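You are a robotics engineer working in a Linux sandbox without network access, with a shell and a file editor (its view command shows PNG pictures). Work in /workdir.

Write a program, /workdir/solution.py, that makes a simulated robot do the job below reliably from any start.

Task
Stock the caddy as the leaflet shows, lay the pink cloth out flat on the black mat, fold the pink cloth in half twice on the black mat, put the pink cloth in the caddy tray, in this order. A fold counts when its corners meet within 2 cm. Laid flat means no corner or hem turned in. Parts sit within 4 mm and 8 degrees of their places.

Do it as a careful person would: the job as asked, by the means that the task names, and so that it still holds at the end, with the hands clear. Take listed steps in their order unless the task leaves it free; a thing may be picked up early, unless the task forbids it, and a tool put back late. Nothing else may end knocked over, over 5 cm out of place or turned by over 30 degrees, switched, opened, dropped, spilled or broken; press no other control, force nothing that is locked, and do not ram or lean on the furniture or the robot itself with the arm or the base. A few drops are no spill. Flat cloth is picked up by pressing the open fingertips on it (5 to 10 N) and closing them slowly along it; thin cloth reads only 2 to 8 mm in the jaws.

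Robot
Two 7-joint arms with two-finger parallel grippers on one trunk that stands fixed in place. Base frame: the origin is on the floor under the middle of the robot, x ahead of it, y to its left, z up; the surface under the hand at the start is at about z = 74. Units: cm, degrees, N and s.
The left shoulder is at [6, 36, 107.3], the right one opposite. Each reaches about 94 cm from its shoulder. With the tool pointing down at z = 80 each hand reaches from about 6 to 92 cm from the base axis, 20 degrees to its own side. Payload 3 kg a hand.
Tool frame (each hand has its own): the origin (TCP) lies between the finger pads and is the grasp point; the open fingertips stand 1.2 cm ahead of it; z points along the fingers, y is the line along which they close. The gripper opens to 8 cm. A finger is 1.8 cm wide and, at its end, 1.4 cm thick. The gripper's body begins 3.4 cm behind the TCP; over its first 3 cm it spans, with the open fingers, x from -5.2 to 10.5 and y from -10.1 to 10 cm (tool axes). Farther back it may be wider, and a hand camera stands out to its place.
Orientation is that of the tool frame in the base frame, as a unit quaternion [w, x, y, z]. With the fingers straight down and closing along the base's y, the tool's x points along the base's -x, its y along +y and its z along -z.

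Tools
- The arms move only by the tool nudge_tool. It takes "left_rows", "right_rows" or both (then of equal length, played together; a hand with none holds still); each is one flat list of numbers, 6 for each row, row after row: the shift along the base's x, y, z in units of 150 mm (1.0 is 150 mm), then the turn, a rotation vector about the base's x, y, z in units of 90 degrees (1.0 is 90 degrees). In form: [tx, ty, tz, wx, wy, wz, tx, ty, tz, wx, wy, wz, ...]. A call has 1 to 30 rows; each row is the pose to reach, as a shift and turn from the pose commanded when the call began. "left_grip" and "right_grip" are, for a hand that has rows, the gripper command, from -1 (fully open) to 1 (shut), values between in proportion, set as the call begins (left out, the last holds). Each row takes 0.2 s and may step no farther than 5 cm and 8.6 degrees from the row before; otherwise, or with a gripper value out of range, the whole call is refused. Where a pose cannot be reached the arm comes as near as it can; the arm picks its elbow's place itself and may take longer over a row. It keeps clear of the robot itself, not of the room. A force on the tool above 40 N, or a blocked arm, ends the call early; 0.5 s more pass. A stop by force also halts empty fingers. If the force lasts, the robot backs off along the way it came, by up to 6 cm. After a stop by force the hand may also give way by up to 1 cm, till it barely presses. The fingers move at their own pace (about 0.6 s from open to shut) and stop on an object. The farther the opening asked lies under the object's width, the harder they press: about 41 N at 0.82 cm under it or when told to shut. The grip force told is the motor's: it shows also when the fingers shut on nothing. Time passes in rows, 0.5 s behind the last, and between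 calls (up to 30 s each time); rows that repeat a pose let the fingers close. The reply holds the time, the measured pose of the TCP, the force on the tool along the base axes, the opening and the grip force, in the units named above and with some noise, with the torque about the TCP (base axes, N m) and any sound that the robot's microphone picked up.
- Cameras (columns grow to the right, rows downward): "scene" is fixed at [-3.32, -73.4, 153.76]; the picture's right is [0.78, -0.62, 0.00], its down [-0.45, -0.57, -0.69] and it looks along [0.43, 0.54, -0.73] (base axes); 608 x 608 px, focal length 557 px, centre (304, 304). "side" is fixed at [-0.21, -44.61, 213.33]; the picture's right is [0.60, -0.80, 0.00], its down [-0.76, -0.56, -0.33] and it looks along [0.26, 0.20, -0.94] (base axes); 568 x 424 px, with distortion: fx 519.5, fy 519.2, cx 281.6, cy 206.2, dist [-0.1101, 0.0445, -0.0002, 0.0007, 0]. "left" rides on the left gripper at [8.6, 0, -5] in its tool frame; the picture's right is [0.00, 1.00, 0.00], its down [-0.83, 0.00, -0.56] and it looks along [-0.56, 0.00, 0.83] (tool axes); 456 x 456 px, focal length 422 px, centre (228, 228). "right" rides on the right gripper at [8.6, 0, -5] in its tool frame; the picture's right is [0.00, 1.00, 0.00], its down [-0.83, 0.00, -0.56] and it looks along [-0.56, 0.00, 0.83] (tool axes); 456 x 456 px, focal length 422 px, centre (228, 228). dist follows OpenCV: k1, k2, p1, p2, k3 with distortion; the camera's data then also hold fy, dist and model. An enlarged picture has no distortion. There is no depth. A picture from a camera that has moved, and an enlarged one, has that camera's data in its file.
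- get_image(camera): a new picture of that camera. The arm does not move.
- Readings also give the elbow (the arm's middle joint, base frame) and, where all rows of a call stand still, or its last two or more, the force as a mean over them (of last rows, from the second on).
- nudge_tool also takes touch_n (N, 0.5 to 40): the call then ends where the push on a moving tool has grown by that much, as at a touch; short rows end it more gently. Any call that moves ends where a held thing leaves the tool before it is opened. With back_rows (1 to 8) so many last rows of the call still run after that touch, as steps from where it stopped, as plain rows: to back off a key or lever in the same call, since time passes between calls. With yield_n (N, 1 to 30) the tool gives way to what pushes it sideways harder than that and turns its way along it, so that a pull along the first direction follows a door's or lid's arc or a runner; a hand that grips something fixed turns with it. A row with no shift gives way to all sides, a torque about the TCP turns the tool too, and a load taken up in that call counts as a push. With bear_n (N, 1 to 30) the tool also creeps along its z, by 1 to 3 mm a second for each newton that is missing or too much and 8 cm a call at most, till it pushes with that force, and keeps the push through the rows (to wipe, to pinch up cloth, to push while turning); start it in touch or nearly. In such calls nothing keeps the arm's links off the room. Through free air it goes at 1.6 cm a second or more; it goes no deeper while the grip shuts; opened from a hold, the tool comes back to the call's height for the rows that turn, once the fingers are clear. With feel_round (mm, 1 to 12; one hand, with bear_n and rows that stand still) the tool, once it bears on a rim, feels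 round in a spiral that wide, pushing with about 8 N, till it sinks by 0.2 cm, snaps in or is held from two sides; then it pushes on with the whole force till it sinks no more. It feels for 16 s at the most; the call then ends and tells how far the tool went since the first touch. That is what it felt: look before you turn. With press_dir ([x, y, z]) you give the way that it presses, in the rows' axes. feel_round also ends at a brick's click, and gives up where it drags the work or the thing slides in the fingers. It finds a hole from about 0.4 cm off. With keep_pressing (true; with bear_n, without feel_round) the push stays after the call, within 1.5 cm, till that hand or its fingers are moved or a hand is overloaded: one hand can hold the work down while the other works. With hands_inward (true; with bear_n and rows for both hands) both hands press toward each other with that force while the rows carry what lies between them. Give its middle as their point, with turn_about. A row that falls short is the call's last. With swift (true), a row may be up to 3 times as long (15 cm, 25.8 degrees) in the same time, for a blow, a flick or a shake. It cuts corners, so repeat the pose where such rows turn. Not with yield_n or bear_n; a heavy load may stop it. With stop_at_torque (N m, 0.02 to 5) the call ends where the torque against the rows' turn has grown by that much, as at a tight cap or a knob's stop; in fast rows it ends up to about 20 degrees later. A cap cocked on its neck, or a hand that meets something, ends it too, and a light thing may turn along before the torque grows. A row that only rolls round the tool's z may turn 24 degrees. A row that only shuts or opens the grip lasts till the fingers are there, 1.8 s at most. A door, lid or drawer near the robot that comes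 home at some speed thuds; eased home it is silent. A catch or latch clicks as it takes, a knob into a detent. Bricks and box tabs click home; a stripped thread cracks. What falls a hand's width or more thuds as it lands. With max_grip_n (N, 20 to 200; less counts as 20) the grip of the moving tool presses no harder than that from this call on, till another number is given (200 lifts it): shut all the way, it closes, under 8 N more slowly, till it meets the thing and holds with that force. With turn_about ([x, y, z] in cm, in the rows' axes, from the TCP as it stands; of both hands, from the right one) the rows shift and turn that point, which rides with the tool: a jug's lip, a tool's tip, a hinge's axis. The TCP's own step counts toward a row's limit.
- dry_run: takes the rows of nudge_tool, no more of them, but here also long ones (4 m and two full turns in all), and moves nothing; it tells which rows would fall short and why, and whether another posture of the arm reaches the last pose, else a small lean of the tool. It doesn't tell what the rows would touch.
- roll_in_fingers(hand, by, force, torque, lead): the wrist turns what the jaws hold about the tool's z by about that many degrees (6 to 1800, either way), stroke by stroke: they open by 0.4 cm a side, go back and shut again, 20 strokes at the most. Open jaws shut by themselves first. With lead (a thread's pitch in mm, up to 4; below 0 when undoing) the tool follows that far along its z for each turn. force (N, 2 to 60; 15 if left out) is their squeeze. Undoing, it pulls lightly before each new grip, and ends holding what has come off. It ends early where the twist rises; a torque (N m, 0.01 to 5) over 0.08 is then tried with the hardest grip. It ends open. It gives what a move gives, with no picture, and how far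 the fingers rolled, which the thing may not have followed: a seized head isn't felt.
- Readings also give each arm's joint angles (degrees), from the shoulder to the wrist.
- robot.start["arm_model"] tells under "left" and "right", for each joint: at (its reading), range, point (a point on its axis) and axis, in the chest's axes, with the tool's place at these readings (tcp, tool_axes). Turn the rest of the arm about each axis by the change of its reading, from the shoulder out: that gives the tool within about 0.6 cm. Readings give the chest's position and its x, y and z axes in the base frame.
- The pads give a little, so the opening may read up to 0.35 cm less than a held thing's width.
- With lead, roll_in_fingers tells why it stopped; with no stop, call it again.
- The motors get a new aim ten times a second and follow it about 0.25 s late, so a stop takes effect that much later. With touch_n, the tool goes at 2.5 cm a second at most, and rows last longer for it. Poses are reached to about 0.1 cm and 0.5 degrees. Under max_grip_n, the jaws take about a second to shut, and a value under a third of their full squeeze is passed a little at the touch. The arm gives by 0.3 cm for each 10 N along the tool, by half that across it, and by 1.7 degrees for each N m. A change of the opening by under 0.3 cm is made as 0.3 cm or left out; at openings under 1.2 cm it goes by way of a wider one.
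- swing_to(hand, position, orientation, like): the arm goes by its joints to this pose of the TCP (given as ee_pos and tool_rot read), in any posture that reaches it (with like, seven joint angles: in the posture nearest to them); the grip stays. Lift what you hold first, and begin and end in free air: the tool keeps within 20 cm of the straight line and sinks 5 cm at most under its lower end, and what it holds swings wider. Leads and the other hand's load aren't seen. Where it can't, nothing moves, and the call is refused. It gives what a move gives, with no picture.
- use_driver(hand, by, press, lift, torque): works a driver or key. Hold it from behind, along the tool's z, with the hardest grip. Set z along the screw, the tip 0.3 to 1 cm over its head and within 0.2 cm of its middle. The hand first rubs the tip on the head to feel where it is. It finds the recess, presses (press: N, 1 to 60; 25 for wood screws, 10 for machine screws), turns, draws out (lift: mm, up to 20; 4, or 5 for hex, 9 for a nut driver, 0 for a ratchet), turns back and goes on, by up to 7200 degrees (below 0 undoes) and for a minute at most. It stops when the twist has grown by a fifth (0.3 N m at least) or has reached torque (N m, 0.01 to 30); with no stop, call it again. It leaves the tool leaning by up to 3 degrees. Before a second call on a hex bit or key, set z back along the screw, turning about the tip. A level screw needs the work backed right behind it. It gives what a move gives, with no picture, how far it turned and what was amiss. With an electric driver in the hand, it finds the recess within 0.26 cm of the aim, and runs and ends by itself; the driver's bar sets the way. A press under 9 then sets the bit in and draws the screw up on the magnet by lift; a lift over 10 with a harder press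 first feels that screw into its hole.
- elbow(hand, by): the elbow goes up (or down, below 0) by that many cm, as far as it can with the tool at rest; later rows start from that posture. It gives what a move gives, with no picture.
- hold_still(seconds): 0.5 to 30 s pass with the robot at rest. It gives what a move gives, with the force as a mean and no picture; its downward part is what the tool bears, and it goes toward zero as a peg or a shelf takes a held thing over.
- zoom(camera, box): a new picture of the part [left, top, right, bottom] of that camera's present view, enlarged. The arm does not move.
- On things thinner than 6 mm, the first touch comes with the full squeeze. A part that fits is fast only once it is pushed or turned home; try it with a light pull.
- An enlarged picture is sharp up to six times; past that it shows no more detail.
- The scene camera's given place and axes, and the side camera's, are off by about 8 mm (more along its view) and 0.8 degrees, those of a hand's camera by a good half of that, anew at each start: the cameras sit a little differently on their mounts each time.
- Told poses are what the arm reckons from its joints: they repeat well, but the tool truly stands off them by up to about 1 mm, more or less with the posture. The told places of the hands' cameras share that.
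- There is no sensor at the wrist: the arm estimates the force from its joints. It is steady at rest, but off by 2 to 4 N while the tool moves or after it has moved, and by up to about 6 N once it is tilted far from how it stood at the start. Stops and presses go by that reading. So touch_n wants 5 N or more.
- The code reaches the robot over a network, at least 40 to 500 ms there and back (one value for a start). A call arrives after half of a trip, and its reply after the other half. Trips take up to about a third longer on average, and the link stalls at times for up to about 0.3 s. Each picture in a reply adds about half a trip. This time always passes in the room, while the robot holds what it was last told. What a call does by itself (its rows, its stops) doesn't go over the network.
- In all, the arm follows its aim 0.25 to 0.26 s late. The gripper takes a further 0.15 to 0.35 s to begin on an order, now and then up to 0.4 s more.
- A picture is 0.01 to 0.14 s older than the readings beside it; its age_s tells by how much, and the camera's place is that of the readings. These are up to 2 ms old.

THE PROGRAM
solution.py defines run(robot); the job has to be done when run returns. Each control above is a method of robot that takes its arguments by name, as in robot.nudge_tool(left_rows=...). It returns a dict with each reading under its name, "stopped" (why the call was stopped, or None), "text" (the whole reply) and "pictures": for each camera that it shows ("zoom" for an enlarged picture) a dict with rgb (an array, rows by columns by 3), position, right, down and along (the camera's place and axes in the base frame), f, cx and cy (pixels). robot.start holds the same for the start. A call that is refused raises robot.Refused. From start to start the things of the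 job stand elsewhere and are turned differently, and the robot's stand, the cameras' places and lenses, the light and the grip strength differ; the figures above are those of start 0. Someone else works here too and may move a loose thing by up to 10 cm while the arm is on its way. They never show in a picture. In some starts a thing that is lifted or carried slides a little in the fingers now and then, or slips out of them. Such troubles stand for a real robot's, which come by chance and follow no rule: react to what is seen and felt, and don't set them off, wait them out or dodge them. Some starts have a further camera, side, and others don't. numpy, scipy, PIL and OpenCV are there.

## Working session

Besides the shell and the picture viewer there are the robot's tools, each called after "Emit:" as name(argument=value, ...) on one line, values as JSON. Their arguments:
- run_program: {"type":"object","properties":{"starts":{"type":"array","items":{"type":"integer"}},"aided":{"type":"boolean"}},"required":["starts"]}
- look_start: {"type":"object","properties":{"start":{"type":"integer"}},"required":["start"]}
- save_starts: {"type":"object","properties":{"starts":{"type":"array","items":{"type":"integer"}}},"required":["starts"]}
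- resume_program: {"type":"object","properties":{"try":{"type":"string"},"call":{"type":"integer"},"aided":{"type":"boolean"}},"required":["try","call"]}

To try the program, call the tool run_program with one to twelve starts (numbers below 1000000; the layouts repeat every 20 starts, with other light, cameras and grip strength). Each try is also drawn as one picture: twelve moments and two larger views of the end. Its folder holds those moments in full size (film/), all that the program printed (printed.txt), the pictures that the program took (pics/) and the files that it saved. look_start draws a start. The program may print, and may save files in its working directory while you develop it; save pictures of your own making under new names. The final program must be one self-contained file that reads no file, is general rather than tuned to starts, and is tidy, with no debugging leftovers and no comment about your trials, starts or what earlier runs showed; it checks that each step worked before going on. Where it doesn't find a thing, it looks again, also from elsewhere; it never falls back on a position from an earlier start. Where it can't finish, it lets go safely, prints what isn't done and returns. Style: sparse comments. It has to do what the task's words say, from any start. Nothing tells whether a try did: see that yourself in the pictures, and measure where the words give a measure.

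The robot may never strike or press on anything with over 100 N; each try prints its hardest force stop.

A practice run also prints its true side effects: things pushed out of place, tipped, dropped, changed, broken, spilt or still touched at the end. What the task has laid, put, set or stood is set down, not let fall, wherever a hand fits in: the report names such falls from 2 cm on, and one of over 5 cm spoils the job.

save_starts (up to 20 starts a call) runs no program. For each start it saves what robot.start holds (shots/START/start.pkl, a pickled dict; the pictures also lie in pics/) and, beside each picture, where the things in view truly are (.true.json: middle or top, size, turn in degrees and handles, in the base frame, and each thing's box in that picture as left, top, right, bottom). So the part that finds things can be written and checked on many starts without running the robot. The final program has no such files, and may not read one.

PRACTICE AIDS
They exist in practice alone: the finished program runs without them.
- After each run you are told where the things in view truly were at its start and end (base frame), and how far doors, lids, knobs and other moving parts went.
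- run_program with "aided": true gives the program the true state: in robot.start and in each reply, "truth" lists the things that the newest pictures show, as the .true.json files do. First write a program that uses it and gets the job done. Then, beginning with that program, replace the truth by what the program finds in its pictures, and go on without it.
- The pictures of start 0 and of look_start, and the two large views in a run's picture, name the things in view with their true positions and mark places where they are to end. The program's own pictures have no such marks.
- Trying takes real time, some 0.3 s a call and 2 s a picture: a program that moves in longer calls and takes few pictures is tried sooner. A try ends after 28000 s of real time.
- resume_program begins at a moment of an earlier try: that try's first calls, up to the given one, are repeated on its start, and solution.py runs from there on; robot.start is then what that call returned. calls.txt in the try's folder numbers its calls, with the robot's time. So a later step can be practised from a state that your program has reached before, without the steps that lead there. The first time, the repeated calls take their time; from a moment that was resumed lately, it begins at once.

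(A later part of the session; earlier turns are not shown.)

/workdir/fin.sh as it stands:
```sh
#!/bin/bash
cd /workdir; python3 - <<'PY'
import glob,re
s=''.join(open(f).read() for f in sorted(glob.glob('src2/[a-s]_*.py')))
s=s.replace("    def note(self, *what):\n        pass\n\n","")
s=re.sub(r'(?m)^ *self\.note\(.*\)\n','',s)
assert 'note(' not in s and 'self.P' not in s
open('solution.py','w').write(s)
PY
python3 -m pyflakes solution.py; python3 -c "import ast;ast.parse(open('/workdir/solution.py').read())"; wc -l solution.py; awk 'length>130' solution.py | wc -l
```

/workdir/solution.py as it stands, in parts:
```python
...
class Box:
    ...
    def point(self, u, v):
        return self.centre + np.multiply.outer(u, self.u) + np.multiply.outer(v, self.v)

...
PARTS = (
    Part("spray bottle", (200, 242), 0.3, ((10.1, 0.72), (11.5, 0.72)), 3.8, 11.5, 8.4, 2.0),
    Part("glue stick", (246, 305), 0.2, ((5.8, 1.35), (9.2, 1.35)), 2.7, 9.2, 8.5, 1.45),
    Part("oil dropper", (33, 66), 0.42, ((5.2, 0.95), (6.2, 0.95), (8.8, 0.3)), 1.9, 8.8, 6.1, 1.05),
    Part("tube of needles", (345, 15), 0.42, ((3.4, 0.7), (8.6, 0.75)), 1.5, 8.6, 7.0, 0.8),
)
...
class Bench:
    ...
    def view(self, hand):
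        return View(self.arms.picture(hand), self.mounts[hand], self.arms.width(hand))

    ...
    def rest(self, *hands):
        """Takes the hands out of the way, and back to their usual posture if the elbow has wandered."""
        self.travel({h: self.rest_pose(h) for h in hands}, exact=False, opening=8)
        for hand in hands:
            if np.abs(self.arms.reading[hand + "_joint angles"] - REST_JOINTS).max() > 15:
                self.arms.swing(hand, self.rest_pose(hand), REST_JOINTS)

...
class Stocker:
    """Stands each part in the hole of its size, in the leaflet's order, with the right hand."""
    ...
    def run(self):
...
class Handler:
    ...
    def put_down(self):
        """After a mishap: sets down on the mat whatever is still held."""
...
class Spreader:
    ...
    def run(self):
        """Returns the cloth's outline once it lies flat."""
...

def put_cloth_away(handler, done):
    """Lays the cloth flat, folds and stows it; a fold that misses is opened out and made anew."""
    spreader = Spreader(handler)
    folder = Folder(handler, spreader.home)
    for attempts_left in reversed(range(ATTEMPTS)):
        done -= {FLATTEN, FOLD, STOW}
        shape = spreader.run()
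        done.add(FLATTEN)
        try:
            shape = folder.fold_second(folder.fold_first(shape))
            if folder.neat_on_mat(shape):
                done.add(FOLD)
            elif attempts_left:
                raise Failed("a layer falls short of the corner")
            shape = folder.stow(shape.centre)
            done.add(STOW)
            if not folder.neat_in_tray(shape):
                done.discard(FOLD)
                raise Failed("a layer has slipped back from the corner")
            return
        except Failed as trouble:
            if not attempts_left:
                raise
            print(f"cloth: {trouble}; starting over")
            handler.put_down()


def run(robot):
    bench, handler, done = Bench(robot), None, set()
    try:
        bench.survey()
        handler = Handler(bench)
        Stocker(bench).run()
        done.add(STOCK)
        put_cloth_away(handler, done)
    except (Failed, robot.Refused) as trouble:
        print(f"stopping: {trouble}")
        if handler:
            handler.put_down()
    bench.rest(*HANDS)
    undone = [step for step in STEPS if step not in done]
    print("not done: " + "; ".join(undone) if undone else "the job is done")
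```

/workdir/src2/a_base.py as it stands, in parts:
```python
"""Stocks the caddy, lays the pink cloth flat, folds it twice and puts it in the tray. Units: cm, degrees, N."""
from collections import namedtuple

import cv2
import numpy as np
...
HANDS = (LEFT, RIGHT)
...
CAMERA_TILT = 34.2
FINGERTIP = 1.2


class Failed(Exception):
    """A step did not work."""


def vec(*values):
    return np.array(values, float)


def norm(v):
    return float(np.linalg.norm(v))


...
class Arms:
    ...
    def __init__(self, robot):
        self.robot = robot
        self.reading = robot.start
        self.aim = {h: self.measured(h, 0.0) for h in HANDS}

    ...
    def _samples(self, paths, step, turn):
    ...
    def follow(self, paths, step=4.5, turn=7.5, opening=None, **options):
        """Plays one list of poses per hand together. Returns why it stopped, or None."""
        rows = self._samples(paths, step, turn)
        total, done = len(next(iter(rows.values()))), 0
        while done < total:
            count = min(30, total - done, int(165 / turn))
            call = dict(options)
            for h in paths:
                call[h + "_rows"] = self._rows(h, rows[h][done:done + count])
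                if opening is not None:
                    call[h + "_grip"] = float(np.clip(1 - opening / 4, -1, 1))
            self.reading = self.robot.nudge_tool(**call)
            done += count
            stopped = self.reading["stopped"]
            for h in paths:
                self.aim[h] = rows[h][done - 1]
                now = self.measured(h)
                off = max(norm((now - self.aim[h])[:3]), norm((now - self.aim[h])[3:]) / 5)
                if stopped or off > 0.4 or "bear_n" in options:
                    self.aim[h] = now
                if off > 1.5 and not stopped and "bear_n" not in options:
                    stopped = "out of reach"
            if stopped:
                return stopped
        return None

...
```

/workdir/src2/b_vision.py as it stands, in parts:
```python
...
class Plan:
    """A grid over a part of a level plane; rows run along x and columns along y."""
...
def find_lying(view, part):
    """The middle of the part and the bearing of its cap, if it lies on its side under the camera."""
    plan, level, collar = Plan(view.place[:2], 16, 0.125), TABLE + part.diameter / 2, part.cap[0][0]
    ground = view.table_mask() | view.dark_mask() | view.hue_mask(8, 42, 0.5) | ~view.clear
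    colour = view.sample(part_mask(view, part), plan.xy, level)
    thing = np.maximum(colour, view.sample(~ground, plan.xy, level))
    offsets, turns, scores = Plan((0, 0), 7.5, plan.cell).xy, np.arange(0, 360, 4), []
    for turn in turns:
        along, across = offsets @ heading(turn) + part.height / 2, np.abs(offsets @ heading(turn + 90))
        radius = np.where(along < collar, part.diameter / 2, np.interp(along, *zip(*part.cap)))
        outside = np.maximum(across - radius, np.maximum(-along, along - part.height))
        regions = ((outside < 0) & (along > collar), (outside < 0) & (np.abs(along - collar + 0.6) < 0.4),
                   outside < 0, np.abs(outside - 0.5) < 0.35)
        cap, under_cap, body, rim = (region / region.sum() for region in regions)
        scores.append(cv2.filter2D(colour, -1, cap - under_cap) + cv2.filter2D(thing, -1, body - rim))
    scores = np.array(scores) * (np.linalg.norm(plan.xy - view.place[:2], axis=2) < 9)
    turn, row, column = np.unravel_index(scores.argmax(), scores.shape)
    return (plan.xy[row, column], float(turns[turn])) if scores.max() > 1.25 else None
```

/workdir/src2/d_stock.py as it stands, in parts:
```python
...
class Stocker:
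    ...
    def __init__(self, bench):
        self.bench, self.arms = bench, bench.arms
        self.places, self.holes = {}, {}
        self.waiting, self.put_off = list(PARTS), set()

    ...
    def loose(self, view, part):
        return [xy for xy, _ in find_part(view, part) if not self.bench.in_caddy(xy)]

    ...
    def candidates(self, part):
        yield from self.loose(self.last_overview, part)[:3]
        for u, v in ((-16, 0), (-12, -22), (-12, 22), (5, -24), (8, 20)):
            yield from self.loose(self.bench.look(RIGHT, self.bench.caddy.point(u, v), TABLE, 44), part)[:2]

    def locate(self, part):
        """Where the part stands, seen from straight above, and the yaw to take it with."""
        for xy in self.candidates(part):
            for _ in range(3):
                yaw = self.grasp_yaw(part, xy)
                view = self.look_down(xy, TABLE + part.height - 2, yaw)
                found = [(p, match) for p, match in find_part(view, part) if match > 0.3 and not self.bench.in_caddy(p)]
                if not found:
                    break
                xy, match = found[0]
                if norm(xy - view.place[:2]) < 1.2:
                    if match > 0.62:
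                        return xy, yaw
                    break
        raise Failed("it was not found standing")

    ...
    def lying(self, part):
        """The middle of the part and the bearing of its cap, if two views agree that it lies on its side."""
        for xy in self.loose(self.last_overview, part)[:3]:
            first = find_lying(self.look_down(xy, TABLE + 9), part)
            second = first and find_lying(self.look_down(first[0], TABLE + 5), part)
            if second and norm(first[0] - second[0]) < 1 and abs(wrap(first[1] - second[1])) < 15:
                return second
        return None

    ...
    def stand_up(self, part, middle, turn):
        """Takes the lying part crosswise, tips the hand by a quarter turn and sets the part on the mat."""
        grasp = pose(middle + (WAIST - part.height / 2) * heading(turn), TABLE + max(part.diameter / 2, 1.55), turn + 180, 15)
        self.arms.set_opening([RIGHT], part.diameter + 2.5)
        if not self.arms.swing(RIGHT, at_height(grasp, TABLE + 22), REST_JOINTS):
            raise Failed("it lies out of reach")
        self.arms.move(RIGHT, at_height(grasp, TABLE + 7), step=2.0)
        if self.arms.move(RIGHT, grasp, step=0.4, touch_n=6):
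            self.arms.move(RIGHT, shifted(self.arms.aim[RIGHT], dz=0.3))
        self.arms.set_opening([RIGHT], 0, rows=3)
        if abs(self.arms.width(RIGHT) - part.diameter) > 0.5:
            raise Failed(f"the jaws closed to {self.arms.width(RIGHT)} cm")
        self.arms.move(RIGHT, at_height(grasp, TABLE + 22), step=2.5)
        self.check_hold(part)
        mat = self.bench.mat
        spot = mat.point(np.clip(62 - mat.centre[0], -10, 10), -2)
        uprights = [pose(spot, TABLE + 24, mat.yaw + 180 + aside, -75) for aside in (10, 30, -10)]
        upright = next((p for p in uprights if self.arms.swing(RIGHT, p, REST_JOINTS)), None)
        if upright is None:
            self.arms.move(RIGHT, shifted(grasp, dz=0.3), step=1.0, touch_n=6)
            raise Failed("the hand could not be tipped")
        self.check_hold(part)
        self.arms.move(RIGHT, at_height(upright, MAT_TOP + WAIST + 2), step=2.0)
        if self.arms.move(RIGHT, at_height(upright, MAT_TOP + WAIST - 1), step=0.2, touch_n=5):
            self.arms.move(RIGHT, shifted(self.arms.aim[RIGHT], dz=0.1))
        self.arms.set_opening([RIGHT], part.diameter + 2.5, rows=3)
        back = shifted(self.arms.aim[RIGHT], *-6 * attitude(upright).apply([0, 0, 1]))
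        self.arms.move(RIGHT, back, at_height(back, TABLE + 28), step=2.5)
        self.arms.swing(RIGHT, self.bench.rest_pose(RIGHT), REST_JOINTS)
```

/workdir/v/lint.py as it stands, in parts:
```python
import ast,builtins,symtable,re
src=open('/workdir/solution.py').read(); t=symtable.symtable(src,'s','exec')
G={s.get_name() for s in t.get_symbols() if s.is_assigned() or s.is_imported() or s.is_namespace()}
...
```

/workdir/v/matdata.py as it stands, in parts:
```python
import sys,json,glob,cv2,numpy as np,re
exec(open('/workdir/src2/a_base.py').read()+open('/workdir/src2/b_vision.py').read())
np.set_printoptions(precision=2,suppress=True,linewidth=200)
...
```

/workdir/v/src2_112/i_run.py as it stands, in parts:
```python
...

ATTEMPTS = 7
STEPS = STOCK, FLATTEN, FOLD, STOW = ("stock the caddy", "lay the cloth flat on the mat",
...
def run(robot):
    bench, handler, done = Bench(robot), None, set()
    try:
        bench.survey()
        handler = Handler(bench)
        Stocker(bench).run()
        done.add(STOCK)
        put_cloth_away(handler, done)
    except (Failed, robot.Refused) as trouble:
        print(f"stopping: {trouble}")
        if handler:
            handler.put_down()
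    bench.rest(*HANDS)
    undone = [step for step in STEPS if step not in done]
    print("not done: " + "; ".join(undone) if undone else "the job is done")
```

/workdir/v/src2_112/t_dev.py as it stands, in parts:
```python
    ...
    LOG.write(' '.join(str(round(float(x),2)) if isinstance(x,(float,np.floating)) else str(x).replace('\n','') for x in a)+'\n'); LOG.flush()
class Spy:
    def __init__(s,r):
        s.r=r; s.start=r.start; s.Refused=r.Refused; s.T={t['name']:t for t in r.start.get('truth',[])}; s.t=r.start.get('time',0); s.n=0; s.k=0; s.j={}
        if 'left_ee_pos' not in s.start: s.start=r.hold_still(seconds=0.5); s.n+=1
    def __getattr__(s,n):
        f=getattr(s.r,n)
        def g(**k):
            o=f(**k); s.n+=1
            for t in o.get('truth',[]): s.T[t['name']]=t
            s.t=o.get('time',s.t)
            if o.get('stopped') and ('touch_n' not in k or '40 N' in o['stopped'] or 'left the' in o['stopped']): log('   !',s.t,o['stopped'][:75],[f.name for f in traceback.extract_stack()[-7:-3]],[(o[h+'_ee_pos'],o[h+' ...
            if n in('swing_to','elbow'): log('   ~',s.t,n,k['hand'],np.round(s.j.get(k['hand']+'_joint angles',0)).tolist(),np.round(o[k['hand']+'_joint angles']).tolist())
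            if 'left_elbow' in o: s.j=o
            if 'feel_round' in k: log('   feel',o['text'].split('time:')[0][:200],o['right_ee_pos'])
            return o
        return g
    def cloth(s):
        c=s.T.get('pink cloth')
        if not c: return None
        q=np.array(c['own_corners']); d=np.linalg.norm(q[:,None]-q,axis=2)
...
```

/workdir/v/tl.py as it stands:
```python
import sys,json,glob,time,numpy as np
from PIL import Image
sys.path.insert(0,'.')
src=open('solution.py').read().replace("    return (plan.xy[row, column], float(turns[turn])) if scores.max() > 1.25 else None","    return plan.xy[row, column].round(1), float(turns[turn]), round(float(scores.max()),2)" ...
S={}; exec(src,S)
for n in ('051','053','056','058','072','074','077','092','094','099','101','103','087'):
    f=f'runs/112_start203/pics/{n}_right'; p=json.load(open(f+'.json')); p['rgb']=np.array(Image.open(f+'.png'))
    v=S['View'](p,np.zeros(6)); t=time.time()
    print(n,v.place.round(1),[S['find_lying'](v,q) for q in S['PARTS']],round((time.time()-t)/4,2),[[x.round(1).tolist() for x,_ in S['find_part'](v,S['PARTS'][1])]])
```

```bash
cd /workdir && sed -i 's/Plan(view.place\[:2\], 16, 0.125)/Plan(view.place[:2], 14, 0.2)/; s/Plan((0, 0), 7.5, plan.cell).xy, np.arange(0, 360, 4)/Plan((0, 0), 6.8001, plan.cell).xy, np.arange(0, 360, 6)/' src2/b_vision.py && python3 - <<'E'
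s=open('/workdir/src2/b_vision.py').read().replace('Plan((0, 0), 6.8001, plan.cell)','Plan((0, 0), 7, plan.cell)')
open('/workdir/src2/b_vision.py','w').write(s)
print(int(14/0.2))
E
./fin.sh 2>/dev/null; sed -i "s/for n in (.*):/for n in ('092','099','094','056','074','053'):/" v/tl.py; timeout 35 python3 -u v/tl.py | sed 's/array//g'
```

```text
70
1500 solution.py
0
092 [ 49.1 -13.2 104.4] [(([ 47.7, -10.1]), 282.0, 0.63), (([47.1, -9.5]), 282.0, 1.67), (([ 53.3, -20.8]), 300.0, 1.32), (([ 57.5, -14.5]), 0.0, 1.05)] 2.18 [[[47.9, -12.6], [47.0, -7.4]]]
099 [ 56.2 -21.7 127.6] [(([ 54.4, -16.3]), 60.0, 0.19), (([ 49.6, -15.7]), 132.0, 0.51), (([ 53.6, -21.5]), 138.0, 0.93), (([ 60.6, -15.7]), 252.0, 0.71)] 2.11 [[[48.1, -13.4], [47.2, -7.4]]]
094 [ 39.8 -12.2  94.1] [(([46.8, -8.6]), 90.0, 0.69), (([47. , -9.6]), 282.0, 1.78), (([ 43. , -18.2]), 270.0, 0.86), (([ 42.8, -17. ]), 90.0, 0.6)] 2.38 [[[44.8, -12.3], [44.0, -7.9]]]
```

```bash
cd /workdir && python3 - <<'E'
s=open('solution.py').read()
s=s.replace("        put_cloth_away(handler, done)\n","")
s=s.replace("def run(robot):\n","def run(robot):\n    robot = Spy(robot)\n")
s+='''
class Spy:
    def __init__(s, r):
        s.r = r; s.Refused = r.Refused; s.start = r.hold_still(seconds=0.5)
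    def __getattr__(s, n):
        f = getattr(s.r, n)
        def g(**k):
            o = f(**k)
            if n == 'swing_to' or o.get('stopped'): print(n, o.get('time'), o.get('stopped'), o['right_ee_pos'], o['right_width'], o['right_joint angles'])
            return o
        return g
'''
open('solution.py','w').write(s)
E
```

```text
(no output)
```

Emit:
resume_program(try="112_start203", call=66)

```text
start 203: the program ran to its end; ended at 256 s after 59 calls; force stops 0; side effects: none; picture: runs/113_start203/film.png
truly, at the start (base frame, cm): spray bottle middle [52.5, -43.5, 79.7], turned -147.0 degrees; glue stick middle [48.6, -15.5, 78.6], turned 16.0 degrees; oil dropper middle [53.5, -19.9, 78.4], turned -100.0 degrees; tube of nozzle needles middle [57.2, -13.7, 78.3], turned -99.0 degrees; pink cloth middle [67.2, 41.3, 76.0], its own corners [[57.6, 41.5, 74.4], [68.0, 41.2, 74.1], [75.9, 51.1, 74.2], [61.8, 36.9, 74.1]], 21% lying open; black mat top [68.2, 12.0, 74.3], turned -90.0 degrees; caddy tray top [69.7, -24.5, 74.7], turned -90.0 degrees; cleaning caddy middle [69.7, -21.8, 75.6], turned -90.0 degrees
truly, at the end (base frame, cm): spray bottle middle [76.7, -12.0, 80.4], turned -154.0 degrees; glue stick middle [47.4, -9.0, 75.4], turned 10.0 degrees; oil dropper middle [53.5, -19.9, 78.4], turned -100.0 degrees; tube of nozzle needles middle [57.2, -13.7, 78.3], turned -99.0 degrees; pink cloth middle [67.2, 41.3, 76.0], its own corners [[57.6, 41.5, 74.4], [68.0, 41.2, 74.1], [75.9, 51.1, 74.2], [61.8, 36.9, 74.1]], 21% lying open; black mat top [68.2, 12.0, 74.3], turned -90.0 degrees; caddy tray top [69.7, -24.5, 74.7], turned -90.0 degrees
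spray bottle: its hole was not seen
spray bottle: its hole was not seen
spray bottle: its hole was not seen
spray bottle: its hole was not seen
spray bottle: its hole was not seen
spray bottle: its hole was not seen
spray bottle: its hole was not seen
stopping: the spray bottle is not in the caddy
not done: stock the caddy; lay the cloth flat on the mat; fold the cloth twice, corner on corner; put the cloth in the tray
```

```bash
cd /workdir; ./fin.sh 2>/dev/null; ls -t runs | head -2
```

```text
1500 solution.py
0
113_start203
112_start205
```

```bash
cd /workdir && python3 - <<'E'
def sub(f,a,b):
    s=open('src2/'+f).read(); assert s.count(a)==1,(f,a,s.count(a)); open('src2/'+f,'w').write(s.replace(a,b))
sub('a_base.py','FINGERTIP = 1.2\n','FINGERTIP = 1.2\nTIME_LIMIT = 1450\n')
sub('a_base.py','''    """A step did not work."""
''','''    """A step did not work."""


class Overdue(Exception):
    """The robot has worked for longer than TIME_LIMIT seconds."""
''')
sub('a_base.py','''        self.reading = robot.start
''','''        self.reading, self.deadline = robot.start, TIME_LIMIT
''')
sub('a_base.py','''        rows = self._samples(paths, step, turn)
''','''        if self.reading.get("time", 0) > self.deadline:
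            self.deadline = np.inf
            raise Overdue("time is up")
        rows = self._samples(paths, step, turn)
''')
sub('i_run.py','''    except (Failed, robot.Refused) as trouble:
        print(f"stopping: {trouble}")
        if handler:
            handler.put_down()
    bench.rest(*HANDS)
''','''    except (Failed, Overdue, robot.Refused) as trouble:
        print(f"stopping: {trouble}")
    bench.arms.deadline = np.inf
    if handler and handler.holding:
        handler.put_down()
    bench.rest(*HANDS)
''')
sub('b_vision.py','scores.max() > 1.25','scores.max() > 1.3')
E
./fin.sh 2>/dev/null; timeout 20 python3 v/lint.py | grep -v "unused local"; timeout 20 python3 -c "import solution as s; print(s.TIME_LIMIT, s.Stocker.stand_up)"; cp solution.py v/final_114.txt
```

```text
1509 solution.py
0
1450 <function Stocker.stand_up at 0x7f1651a74680>
```

Emit:
run_program(starts=[203,201,202,204,206,208,209,210,211,214,219])

```text
start 203: the program ran to its end; ended at 920 s after 375 calls; force stops 0; side effects: none; picture: runs/114_start203/film.png
truly, at the start (base frame, cm): spray bottle middle [52.5, -43.5, 79.7], turned -147.0 degrees; glue stick middle [48.6, -15.5, 78.6], turned 16.0 degrees; oil dropper middle [53.5, -19.9, 78.4], turned -100.0 degrees; tube of nozzle needles middle [57.2, -13.7, 78.3], turned -99.0 degrees; pink cloth middle [67.2, 41.3, 76.0], its own corners [[57.6, 41.5, 74.4], [68.0, 41.2, 74.1], [75.9, 51.1, 74.2], [61.8, 36.9, 74.1]], 21% lying open; black mat top [68.2, 12.0, 74.3], turned -90.0 degrees; caddy tray top [69.7, -24.5, 74.7], turned -90.0 degrees; cleaning caddy middle [69.7, -21.8, 75.6], turned -90.0 degrees
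truly, at the end (base frame, cm): spray bottle middle [76.7, -12.0, 80.4], turned -160.0 degrees; glue stick middle [71.3, -12.1, 79.3], turned 16.0 degrees; oil dropper middle [66.8, -12.0, 79.1], turned -100.0 degrees; tube of nozzle needles middle [62.3, -12.0, 79.0], turned -99.0 degrees; pink cloth middle [69.0, -24.8, 75.1], its own corners [[62.3, -17.5, 74.8], [62.3, -17.3, 75.3], [61.7, -17.8, 75.1], [63.4, -20.4, 75.1]], 26% lying open; black mat top [68.2, 12.0, 74.3], turned -90.0 degrees; caddy tray top [69.7, -24.5, 74.7], turned -90.0 degrees
spray bottle: the hand did not get to its place: stopped in row 5 (right hand): the held thing left the tool; the commanded pose is now the measured one
cloth: the open corner feels +0.9 mm thicker than the middle
cloth: the open corner feels +0.6 mm thicker than the middle
the job is done

start 201: the program ran to its end; ended at 1458 s after 565 calls; force stops 0; side effects: none; picture: runs/114_start201/film.png
truly, at the start (base frame, cm): spray bottle middle [42.7, -55.5, 79.7], turned 18.0 degrees; glue stick middle [39.0, -36.9, 78.6], turned -156.0 degrees; oil dropper middle [43.9, -47.3, 78.4], turned -82.0 degrees; tube of nozzle needles middle [41.3, -31.5, 78.3], turned -119.0 degrees; pink cloth middle [59.4, 19.9, 75.9], its own corners [[48.9, 15.7, 74.1], [59.9, 17.3, 74.1], [67.9, 30.9, 74.1], [60.0, 13.3, 74.1]], 22% lying open; black mat top [58.2, -8.0, 74.3], turned -90.0 degrees; caddy tray top [59.7, -44.5, 74.7], turned -90.0 degrees; cleaning caddy middle [59.7, -41.8, 75.6], turned -90.0 degrees
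truly, at the end (base frame, cm): spray bottle middle [66.6, -32.0, 80.4], turned 4.0 degrees; glue stick middle [61.4, -32.0, 79.3], turned -97.0 degrees; oil dropper middle [56.6, -32.0, 79.1], turned -82.0 degrees; tube of nozzle needles middle [52.2, -32.0, 79.0], turned 166.0 degrees; pink cloth middle [47.0, 13.6, 75.8], its own corners [[54.9, 10.2, 74.8], [47.6, 2.3, 76.8], [46.2, 7.2, 75.0], [48.1, 23.5, 74.1]], 29% lying open; black mat top [58.2, -8.0, 74.3], turned -90.0 degrees; caddy tray top [59.7, -44.5, 74.7], turned -90.0 degrees; cleaning caddy middle [59.7, -41.8, 75.6], turned -90.0 degrees
spray bottle: the hand did not get to its place: stopped in row 4 (right hand): the held thing left the tool; the commanded pose is now the measured one
glue stick: the hand did not get to its place: stopped in row 4 (right hand): the held thing left the tool; the commanded pose is now the measured one
cloth: the open corner feels -1.8 mm thicker than the middle
cloth: a layer falls short of the corner; starting over
cloth: the fingers did not get hold of both layers; starting over
stopping: time is up
not done: lay the cloth flat on the mat; fold the cloth twice, corner on corner; put the cloth in the tray

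start 202: the program ran to its end; ended at 1458 s after 568 calls; force stops 0; side effects: none; picture: runs/114_start202/film.png
truly, at the start (base frame, cm): spray bottle middle [43.7, -34.7, 79.7], turned -29.0 degrees; glue stick middle [48.9, -42.6, 78.6], turned -119.0 degrees; oil dropper middle [48.1, -23.4, 78.4], turned -109.0 degrees; tube of nozzle needles middle [48.7, -19.3, 78.3], turned -123.0 degrees; pink cloth middle [69.0, 41.4, 76.0], its own corners [[58.5, 37.6, 74.1], [68.9, 40.3, 74.1], [74.7, 50.8, 74.1], [71.0, 33.1, 74.3]], 20% lying open; black mat top [63.2, 7.0, 74.3], turned -90.0 degrees; caddy tray top [64.7, -29.5, 74.7], turned -90.0 degrees; cleaning caddy middle [64.7, -26.8, 75.6], turned -90.0 degrees; leaflet middle [95.7, -8.2, 87.3], turned -104.0 degrees
truly, at the end (base frame, cm): spray bottle middle [71.8, -17.0, 80.4], turned -29.0 degrees; glue stick middle [66.3, -17.0, 79.3], turned -119.0 degrees; oil dropper middle [61.6, -16.9, 79.1], turned -154.0 degrees; tube of nozzle needles middle [57.2, -16.9, 79.0], turned -122.0 degrees; pink cloth middle [61.0, 8.5, 74.7], its own corners [[46.4, 15.3, 74.4], [46.7, 13.9, 74.9], [75.5, 15.1, 74.9], [75.4, 15.6, 74.8]], 50% lying open; black mat top [63.2, 7.0, 74.3], turned -90.0 degrees; caddy tray top [64.7, -29.5, 74.7], turned -90.0 degrees
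cloth: the fingers did not get hold of the cloth; trying again
cloth: the fingers did not get hold of the cloth; trying again
cloth: the fingers did not get hold of the cloth; trying again
cloth: the fingers did not get hold of the cloth; trying again
cloth: the fingers did not get hold of the cloth; trying again
cloth: the fingers did not get hold of the cloth; trying again
cloth: the cloth slipped out of the fingers; trying again
cloth: two opposite corners were not found; trying again
stopping: time is up
not done: fold the cloth twice, corner on corner; put the cloth in the tray

start 204: the program ran to its end; ended at 1073 s after 474 calls; force stops 0; side effects: none; picture: runs/114_start204/film.png
truly, at the start (base frame, cm): spray bottle middle [48.4, -42.8, 79.7], turned 155.0 degrees; glue stick middle [43.8, -9.8, 78.6], turned -153.0 degrees; oil dropper middle [44.0, -28.5, 78.4], turned -109.0 degrees; tube of nozzle needles middle [48.9, -18.2, 78.3], turned -113.0 degrees; pink cloth middle [59.5, 41.2, 76.4], its own corners [[48.0, 41.0, 74.3], [60.1, 39.8, 74.1], [68.2, 51.1, 74.1], [53.0, 37.3, 77.7]], 19% lying open; black mat top [63.2, 7.0, 74.3], turned -90.0 degrees; caddy tray top [64.7, -29.5, 74.7], turned -90.0 degrees; cleaning caddy middle [64.7, -26.8, 75.6], turned -90.0 degrees
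truly, at the end (base frame, cm): spray bottle middle [71.8, -17.1, 80.4], turned 154.0 degrees; glue stick middle [66.4, -17.0, 79.3], turned -153.0 degrees; oil dropper middle [61.6, -17.0, 79.1], turned -109.0 degrees; tube of nozzle needles middle [57.3, -17.0, 79.0], turned -113.0 degrees; pink cloth middle [65.1, -30.0, 75.2], its own corners [[57.6, -23.5, 75.3], [57.7, -23.3, 74.9], [57.8, -23.4, 74.8], [57.9, -24.3, 74.8]], 26% lying open; black mat top [63.2, 7.0, 74.3], turned -90.0 degrees; caddy tray top [64.7, -29.5, 74.7], turned -90.0 degrees
spray bottle: the hand did not get to its place: stopped in row 4 (right hand): the held thing left the tool; the commanded pose is now the measured one
spray bottle: the hand did not get to its place: stopped in row 4 (right hand): the held thing left the tool; the commanded pose is now the measured one
cloth: the corners of the second fold do not meet; starting over
cloth: the open corner feels +0.8 mm thicker than the middle
cloth: the open corner feels +1.1 mm thicker than the middle
the job is done

start 206: the program ran to its end; ended at 822 s after 383 calls; force stops 0; side effects: none; picture: runs/114_start206/film.png
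truly, at the start (base frame, cm): spray bottle middle [46.5, -42.9, 79.7], turned 93.0 degrees; glue stick middle [41.1, -42.9, 78.6], turned 26.0 degrees; oil dropper middle [44.0, -52.7, 78.4], turned -79.0 degrees; tube of nozzle needles middle [39.2, -36.5, 78.3], turned -99.0 degrees; pink cloth middle [64.7, 13.4, 76.0], its own corners [[52.3, 13.3, 74.3], [62.7, 14.1, 74.1], [76.5, 22.4, 74.3], [61.3, 7.2, 74.9]], 20% lying open; black mat top [58.2, -13.0, 74.3], turned -90.0 degrees; caddy tray top [59.7, -49.5, 74.7], turned -90.0 degrees; cleaning caddy middle [59.7, -46.8, 75.6], turned -90.0 degrees
truly, at the end (base frame, cm): spray bottle middle [66.7, -36.9, 80.4], turned 93.0 degrees; glue stick middle [61.3, -37.1, 79.3], turned 26.0 degrees; oil dropper middle [56.6, -37.0, 79.1], turned -79.0 degrees; tube of nozzle needles middle [52.2, -36.9, 79.0], turned -100.0 degrees; pink cloth middle [59.8, -49.2, 75.1], its own corners [[51.6, -43.8, 74.8], [51.4, -44.8, 74.8], [51.1, -44.5, 75.4], [51.3, -43.8, 75.5]], 27% lying open; black mat top [58.2, -13.0, 74.3], turned -90.0 degrees; caddy tray top [59.7, -49.5, 74.7], turned -90.0 degrees; cleaning caddy middle [59.7, -46.8, 75.6], turned -90.0 degrees
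cloth: the open corner feels +0.9 mm thicker than the middle
cloth: the open corner feels +1.0 mm thicker than the middle
the job is done

start 208: the program ran to its end; ended at 1475 s after 634 calls; force stops 1, the hardest at 40 N; side effects: none; picture: runs/114_start208/film.png
truly, at the start (base frame, cm): spray bottle middle [47.1, -45.7, 79.7], turned -163.0 degrees; glue stick middle [39.1, -22.6, 78.6], turned 167.0 degrees; oil dropper middle [45.7, -34.5, 78.4], turned -60.0 degrees; tube of nozzle needles middle [40.2, -14.8, 78.3], turned -60.0 degrees; pink cloth middle [64.2, 33.8, 75.9], its own corners [[53.1, 32.1, 74.1], [62.5, 33.7, 74.1], [73.5, 43.1, 74.1], [61.3, 28.3, 74.9]], 20% lying open; black mat top [58.2, 7.0, 74.3], turned -90.0 degrees; caddy tray top [59.7, -29.5, 74.7], turned -90.0 degrees; cleaning caddy middle [59.7, -26.8, 75.6], turned -90.0 degrees
truly, at the end (base frame, cm): spray bottle middle [66.7, -17.1, 80.4], turned -163.0 degrees; glue stick middle [61.3, -17.1, 79.3], turned 167.0 degrees; oil dropper middle [56.7, -17.0, 79.1], turned -60.0 degrees; tube of nozzle needles middle [52.3, -17.0, 79.0], turned -60.0 degrees; pink cloth middle [54.5, 13.9, 76.0], its own corners [[48.9, 9.7, 74.4], [51.3, 12.3, 75.3], [62.2, 9.9, 74.6], [50.3, 12.7, 74.9]], 19% lying open; black mat top [58.2, 7.0, 74.3], turned -90.0 degrees; caddy tray top [59.7, -29.5, 74.7], turned -90.0 degrees
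cloth: the open corner feels +1.2 mm thicker than the middle
cloth: the open corner feels -0.8 mm thicker than the middle
cloth: a layer has slipped back from the corner; starting over
cloth: two opposite corners were not found; trying again
cloth: two opposite corners were not found; trying again
cloth: the corners of the second fold do not meet; starting over
stopping: time is up
not done: lay the cloth flat on the mat; fold the cloth twice, corner on corner; put the cloth in the tray

start 209: the program ran to its end; ended at 626 s after 303 calls; force stops 0; side effects: none; picture: runs/114_start209/film.png
truly, at the start (base frame, cm): spray bottle middle [45.2, -51.1, 79.7], turned 44.0 degrees; glue stick middle [40.4, -20.5, 78.6], turned -13.0 degrees; oil dropper middle [38.7, -30.4, 78.4], turned -101.0 degrees; tube of nozzle needles middle [36.0, -20.5, 78.3], turned -120.0 degrees; pink cloth middle [58.5, 40.2, 76.4], its own corners [[49.0, 34.3, 74.1], [60.3, 38.2, 74.1], [64.1, 51.3, 74.1], [58.3, 34.5, 74.8]], 19% lying open; black mat top [53.2, 7.0, 74.3], turned -90.0 degrees; caddy tray top [54.7, -29.5, 74.7], turned -90.0 degrees; cleaning caddy middle [54.7, -26.8, 75.6], turned -90.0 degrees; leaflet middle [87.5, 6.8, 87.3], turned -101.0 degrees
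truly, at the end (base frame, cm): spray bottle middle [61.7, -17.1, 80.4], turned 45.0 degrees; glue stick middle [56.4, -17.0, 79.3], turned -12.0 degrees; oil dropper middle [51.7, -16.9, 79.1], turned -100.0 degrees; tube of nozzle needles middle [47.3, -17.1, 79.0], turned -120.0 degrees; pink cloth middle [54.3, -30.3, 75.1], its own corners [[47.5, -23.1, 75.0], [47.2, -24.3, 74.9], [48.0, -22.9, 76.0], [48.1, -22.6, 75.0]], 27% lying open; black mat top [53.2, 7.0, 74.3], turned -90.0 degrees; caddy tray top [54.7, -29.5, 74.7], turned -90.0 degrees; cleaning caddy middle [54.7, -26.8, 75.6], turned -90.0 degrees
cloth: the open corner feels +0.9 mm thicker than the middle
cloth: the open corner feels +0.8 mm thicker than the middle
the job is done

start 210: the program ran to its end; ended at 434 s after 306 calls; force stops 0; side effects: none; picture: runs/114_start210/film.png
truly, at the start (base frame, cm): spray bottle middle [36.8, -38.4, 79.7], turned -31.0 degrees; glue stick middle [33.4, -16.0, 78.6], turned -82.0 degrees; oil dropper middle [40.1, -32.5, 78.4], turned -73.0 degrees; tube of nozzle needles middle [36.8, -21.7, 78.3], turned -88.0 degrees; pink cloth middle [57.5, 40.9, 75.9], its own corners [[47.0, 41.1, 74.5], [58.0, 39.6, 74.1], [65.2, 49.6, 74.1], [53.8, 34.7, 74.1]], 20% lying open; black mat top [53.2, 7.0, 74.3], turned -90.0 degrees; caddy tray top [54.7, -29.5, 74.7], turned -90.0 degrees; cleaning caddy middle [54.7, -26.8, 75.6], turned -90.0 degrees; leaflet middle [85.0, 2.3, 87.3], turned -98.0 degrees
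truly, at the end (base frame, cm): spray bottle middle [61.6, -17.0, 80.4], turned -28.0 degrees; glue stick middle [62.3, 5.1, 78.9], turned 144.0 degrees; oil dropper middle [51.7, -17.1, 79.1], turned -58.0 degrees; tube of nozzle needles middle [35.8, -26.0, 74.7], turned 18.0 degrees; pink cloth middle [57.5, 40.9, 75.9], its own corners [[47.0, 41.1, 74.5], [58.0, 39.6, 74.1], [65.2, 49.6, 74.1], [53.8, 34.7, 74.1]], 20% lying open; black mat top [53.2, 7.0, 74.3], turned -90.0 degrees; caddy tray top [54.7, -29.5, 74.7], turned -90.0 degrees; cleaning caddy middle [54.7, -26.8, 75.6], turned -90.0 degrees
glue stick: the hand did not get to its place: stopped in row 4 (right hand): the held thing left the tool; the commanded pose is now the measured one
glue stick: the hand did not get to its place: stopped in row 4 (right hand): the held thing left the tool; the commanded pose is now the measured one
tube of needles: it has been moved
glue stick: it was not found standing
glue stick: it was not found standing
glue stick: it was not found standing
glue stick: it was not found standing
glue stick: it was not found standing
stopping: the glue stick is not in the caddy
not done: stock the caddy; lay the cloth flat on the mat; fold the cloth twice, corner on corner; put the cloth in the tray

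start 211: the program ran to its end; ended at 1476 s after 636 calls; force stops 0; side effects: none; picture: runs/114_start211/film.png
truly, at the start (base frame, cm): spray bottle middle [47.2, -54.5, 79.7], turned 123.0 degrees; glue stick middle [40.1, -34.3, 78.6], turned 67.0 degrees; oil dropper middle [36.5, -39.6, 78.4], turned -80.0 degrees; tube of nozzle needles middle [33.7, -28.3, 78.3], turned -66.0 degrees; pink cloth middle [59.3, 31.3, 76.0], its own corners [[51.3, 24.6, 74.1], [60.2, 30.2, 74.1], [62.4, 41.1, 74.4], [62.1, 25.2, 74.1]], 19% lying open; black mat top [53.2, -3.0, 74.3], turned -90.0 degrees; caddy tray top [54.7, -39.5, 74.7], turned -90.0 degrees; cleaning caddy middle [54.7, -36.8, 75.6], turned -90.0 degrees; leaflet middle [89.4, -23.9, 87.3], turned -79.0 degrees
truly, at the end (base frame, cm): spray bottle middle [61.7, -27.0, 80.4], turned 119.0 degrees; glue stick middle [56.3, -27.0, 79.3], turned 67.0 degrees; oil dropper middle [51.7, -27.1, 79.1], turned -80.0 degrees; tube of nozzle needles middle [47.3, -26.9, 79.0], turned -65.0 degrees; pink cloth middle [50.1, 7.9, 76.7], its own corners [[49.2, 11.0, 74.4], [48.6, 5.8, 76.1], [48.0, -0.9, 74.5], [46.9, 2.6, 74.8]], 16% lying open; black mat top [53.2, -3.0, 74.3], turned -90.0 degrees; caddy tray top [54.7, -39.5, 74.7], turned -90.0 degrees; cleaning caddy middle [54.7, -36.8, 75.6], turned -90.0 degrees
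cloth: the open corner feels +1.2 mm thicker than the middle
cloth: the open corner feels +0.3 mm thicker than the middle
cloth: a layer has slipped back from the corner; starting over
cloth: two opposite corners were not found; trying again
cloth: the fingers did not get hold of the cloth; trying again
cloth: the fingers did not get hold of the cloth; trying again
stopping: time is up
not done: lay the cloth flat on the mat; fold the cloth twice, corner on corner; put the cloth in the tray

start 214: the program ran to its end; ended at 1457 s after 591 calls; force stops 1, the hardest at 40 N; side effects: none; picture: runs/114_start214/film.png
truly, at the start (base frame, cm): spray bottle middle [46.0, -56.9, 79.7], turned 147.0 degrees; glue stick middle [51.5, -30.4, 78.6], turned -95.0 degrees; oil dropper middle [48.3, -36.9, 78.4], turned -120.0 degrees; tube of nozzle needles middle [52.0, -35.7, 78.3], turned -94.0 degrees; pink cloth middle [69.0, 18.8, 75.9], its own corners [[57.8, 15.3, 74.1], [68.0, 19.2, 74.1], [77.3, 29.7, 74.2], [70.7, 10.1, 74.1]], 27% lying open; black mat top [63.2, -8.0, 74.3], turned -90.0 degrees; caddy tray top [64.7, -44.5, 74.7], turned -90.0 degrees; cleaning caddy middle [64.7, -41.8, 75.6], turned -90.0 degrees; leaflet middle [95.5, -28.3, 87.3], turned -83.0 degrees
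truly, at the end (base frame, cm): spray bottle middle [71.7, -31.9, 80.4], turned 147.0 degrees; glue stick middle [66.3, -32.0, 79.3], turned -65.0 degrees; oil dropper middle [61.7, -32.0, 79.1], turned -120.0 degrees; tube of nozzle needles middle [57.3, -32.0, 79.0], turned -95.0 degrees; pink cloth middle [60.6, -6.6, 74.5], its own corners [[46.0, 7.8, 74.4], [74.9, 8.7, 74.4], [75.4, -20.4, 75.2], [47.5, -20.1, 74.4]], 99% lying open; black mat top [63.2, -8.0, 74.3], turned -90.0 degrees; caddy tray top [64.7, -44.5, 74.7], turned -90.0 degrees; cleaning caddy middle [64.7, -41.8, 75.6], turned -90.0 degrees
cloth: the fingers did not get hold of both layers; starting over
cloth: the fingers did not get hold of both layers; starting over
cloth: the fingers did not get hold of both layers; starting over
stopping: time is up
not done: lay the cloth flat on the mat; fold the cloth twice, corner on corner; put the cloth in the tray

start 219: the program ran to its end; ended at 1486 s after 524 calls; force stops 3, the hardest at 40 N; side effects: none; picture: runs/114_start219/film.png
truly, at the start (base frame, cm): spray bottle middle [40.4, -49.5, 79.7], turned 19.0 degrees; glue stick middle [33.4, -17.8, 78.6], turned 16.0 degrees; oil dropper middle [33.7, -22.3, 78.4], turned -82.0 degrees; tube of nozzle needles middle [41.1, -17.5, 78.3], turned -122.0 degrees; pink cloth middle [61.7, 38.1, 76.0], its own corners [[51.0, 38.4, 74.2], [60.3, 38.6, 74.1], [71.2, 46.3, 74.1], [57.9, 31.4, 75.0]], 20% lying open; black mat top [53.2, 7.0, 74.3], turned -90.0 degrees; caddy tray top [54.7, -29.5, 74.7], turned -90.0 degrees; cleaning caddy middle [54.7, -26.8, 75.6], turned -90.0 degrees
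truly, at the end (base frame, cm): spray bottle middle [61.7, -17.1, 80.4], turned 19.0 degrees; glue stick middle [56.3, -17.1, 79.3], turned 61.0 degrees; oil dropper middle [51.7, -16.9, 79.1], turned -82.0 degrees; tube of nozzle needles middle [47.3, -17.1, 79.0], turned -122.0 degrees; pink cloth middle [48.6, 9.3, 76.2], its own corners [[45.0, 14.5, 77.9], [43.6, 9.0, 75.9], [50.0, 8.3, 74.4], [45.7, 16.5, 74.4]], 19% lying open; black mat top [53.2, 7.0, 74.3], turned -90.0 degrees; caddy tray top [54.7, -29.5, 74.7], turned -90.0 degrees; cleaning caddy middle [54.7, -26.8, 75.6], turned -90.0 degrees
cloth: the cloth slipped out of the fingers; trying again
cloth: the corners of the second fold do not meet; starting over
cloth: the fingers did not get hold of both layers; starting over
stopping: time is up
not done: lay the cloth flat on the mat; fold the cloth twice, corner on corner; put the cloth in the tray
```

```bash
cd /workdir && timeout 20 python3 -c "
from PIL import Image, ImageDraw
import glob
fs=sorted(glob.glob('runs/114_start210/pics/*_right.png'),key=lambda f:int(f.split('/')[-1].split('_')[0]))
fs=fs[15:51]
W=Image.new('RGB',(9*220,4*220))
for i,f in enumerate(fs):
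    im=Image.open(f).resize((220,220)); ImageDraw.Draw(im).text((3,3),f.split('/')[-1][:3],fill=(255,255,0)); W.paste(im,((i%9)*220,(i//9)*220))
W.save('v/m210.png')
"; grep -n swing runs/114_start210/calls.txt | tr '\n' ';'
```

```text
23:23 36.3 s swing_to;118:118 189.2 s swing_to;123:123 205.4 s swing_to;129:129 220.5 s swing_to;305:305 433.5 s swing_to;
```

View /workdir/v/m210.png

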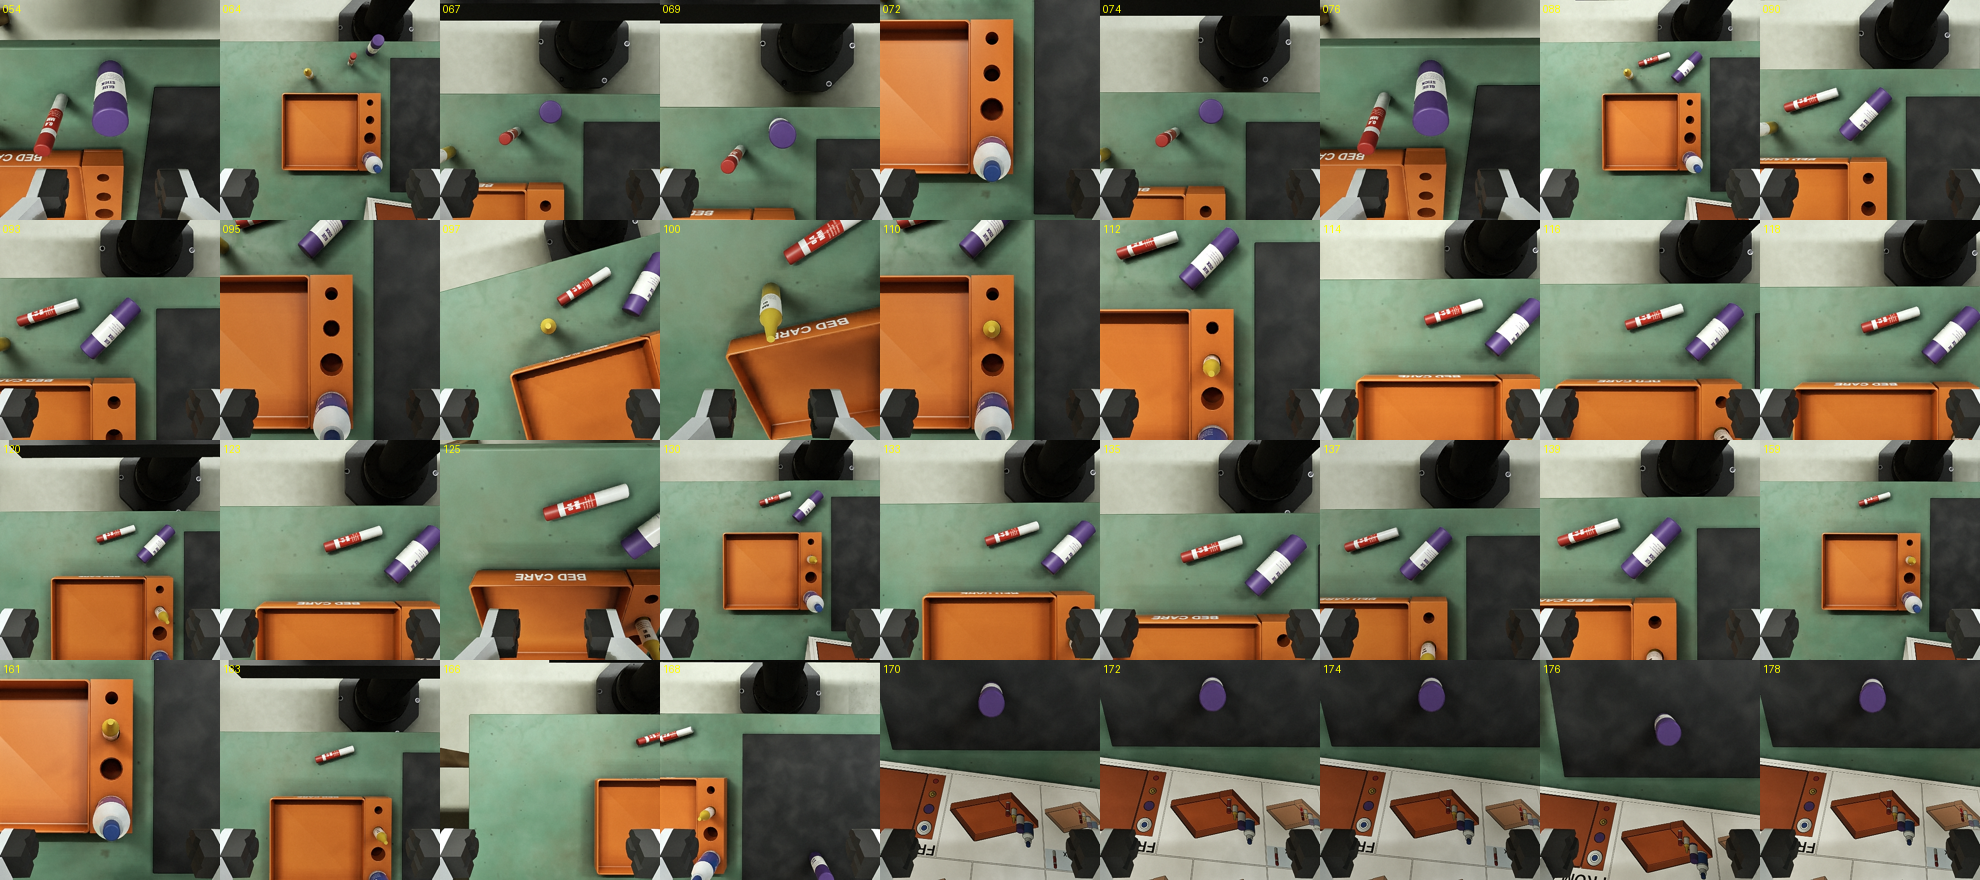

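```bash
cd /workdir && cp v/src2_112/h_fold.py src2/h_fold.py && python3 - <<'E'
def sub(f,a,b):
    s=open('src2/'+f).read(); assert s.count(a)==1,(f,a,s.count(a)); open('src2/'+f,'w').write(s.replace(a,b))
sub('a_base.py','TIME_LIMIT = 1450','TIME_LIMIT = 9000')
sub('a_base.py','from collections import namedtuple\n','from collections import namedtuple\nfrom itertools import islice\n')
sub('i_run.py','ATTEMPTS = 7','ATTEMPTS = 10')
sub('d_stock.py','''        self.places, self.holes = {}, {}
''','''        self.places, self.holes, self.stood_up = {}, {}, {}
''')
sub('d_stock.py','''        yield from self.loose(self.last_overview, part)[:3]
''','''        if part in self.stood_up:
            yield self.stood_up[part]
        yield from self.loose(self.last_overview, part)[:3]
''')
sub('d_stock.py','''        """Where the part stands, seen from straight above, and the yaw to take it with."""
        for xy in self.candidates(part):
            for _ in range(3):
''','''        """Where the part stands, seen from as straight above as the arm reaches, and the yaw to take it with."""
        for xy in self.candidates(part):
            for aslant in (1.2, 1.2, 10):
''')
sub('d_stock.py','if norm(xy - view.place[:2]) < 1.2:','if norm(xy - view.place[:2]) < aslant:')
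sub('d_stock.py','for xy in self.loose(self.last_overview, part)[:3]:\n            first','for xy in self.loose(self.last_overview, part)[:3] or islice(self.candidates(part), 3):\n            first')
sub('d_stock.py','''        spot = mat.point(np.clip(62 - mat.centre[0], -10, 10), -2)
''','''        spot = self.stood_up[part] = mat.point(np.clip(56 - mat.centre[0], -11, 4), -5)
''')
E
./fin.sh 2>/dev/null; timeout 20 python3 v/lint.py | grep -v "unused local"; cp solution.py v/final_115.txt; python3 - <<'E'
s=open('/workdir/solution.py').read()
s=s.replace("        put_cloth_away(handler, done)\n","").replace("TIME_LIMIT = 9000","TIME_LIMIT = 440")
s=s.replace("        Stocker(bench).run()\n","        st = Stocker(bench); st.waiting = [PARTS[1], PARTS[3]]; st.places = {PARTS[0]: vec(61.6, -17), PARTS[2]: vec(51.7, -17)}; st.stood_up[PARTS[1]] = vec(62, 5)\n        st.run()\n")
s=s.replace("def run(robot):\n","def run(robot):\n    robot = Spy(robot)\n")
s+='''
class Spy:
    def __init__(s, r):
        s.r = r; s.Refused = r.Refused; s.start = r.hold_still(seconds=0.5)
    def __getattr__(s, n):
        f = getattr(s.r, n)
        def g(**k):
            o = f(**k)
            if n == 'swing_to' or o.get('stopped'): print(n, o.get('time'), str(o.get('stopped'))[:60], o['right_ee_pos'], o['right_width'])
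            return o
        return g
'''
open('/workdir/solution.py','w').write(s)
E
timeout 20 python3 -c "import solution"
```

```text
1508 solution.py
0
```

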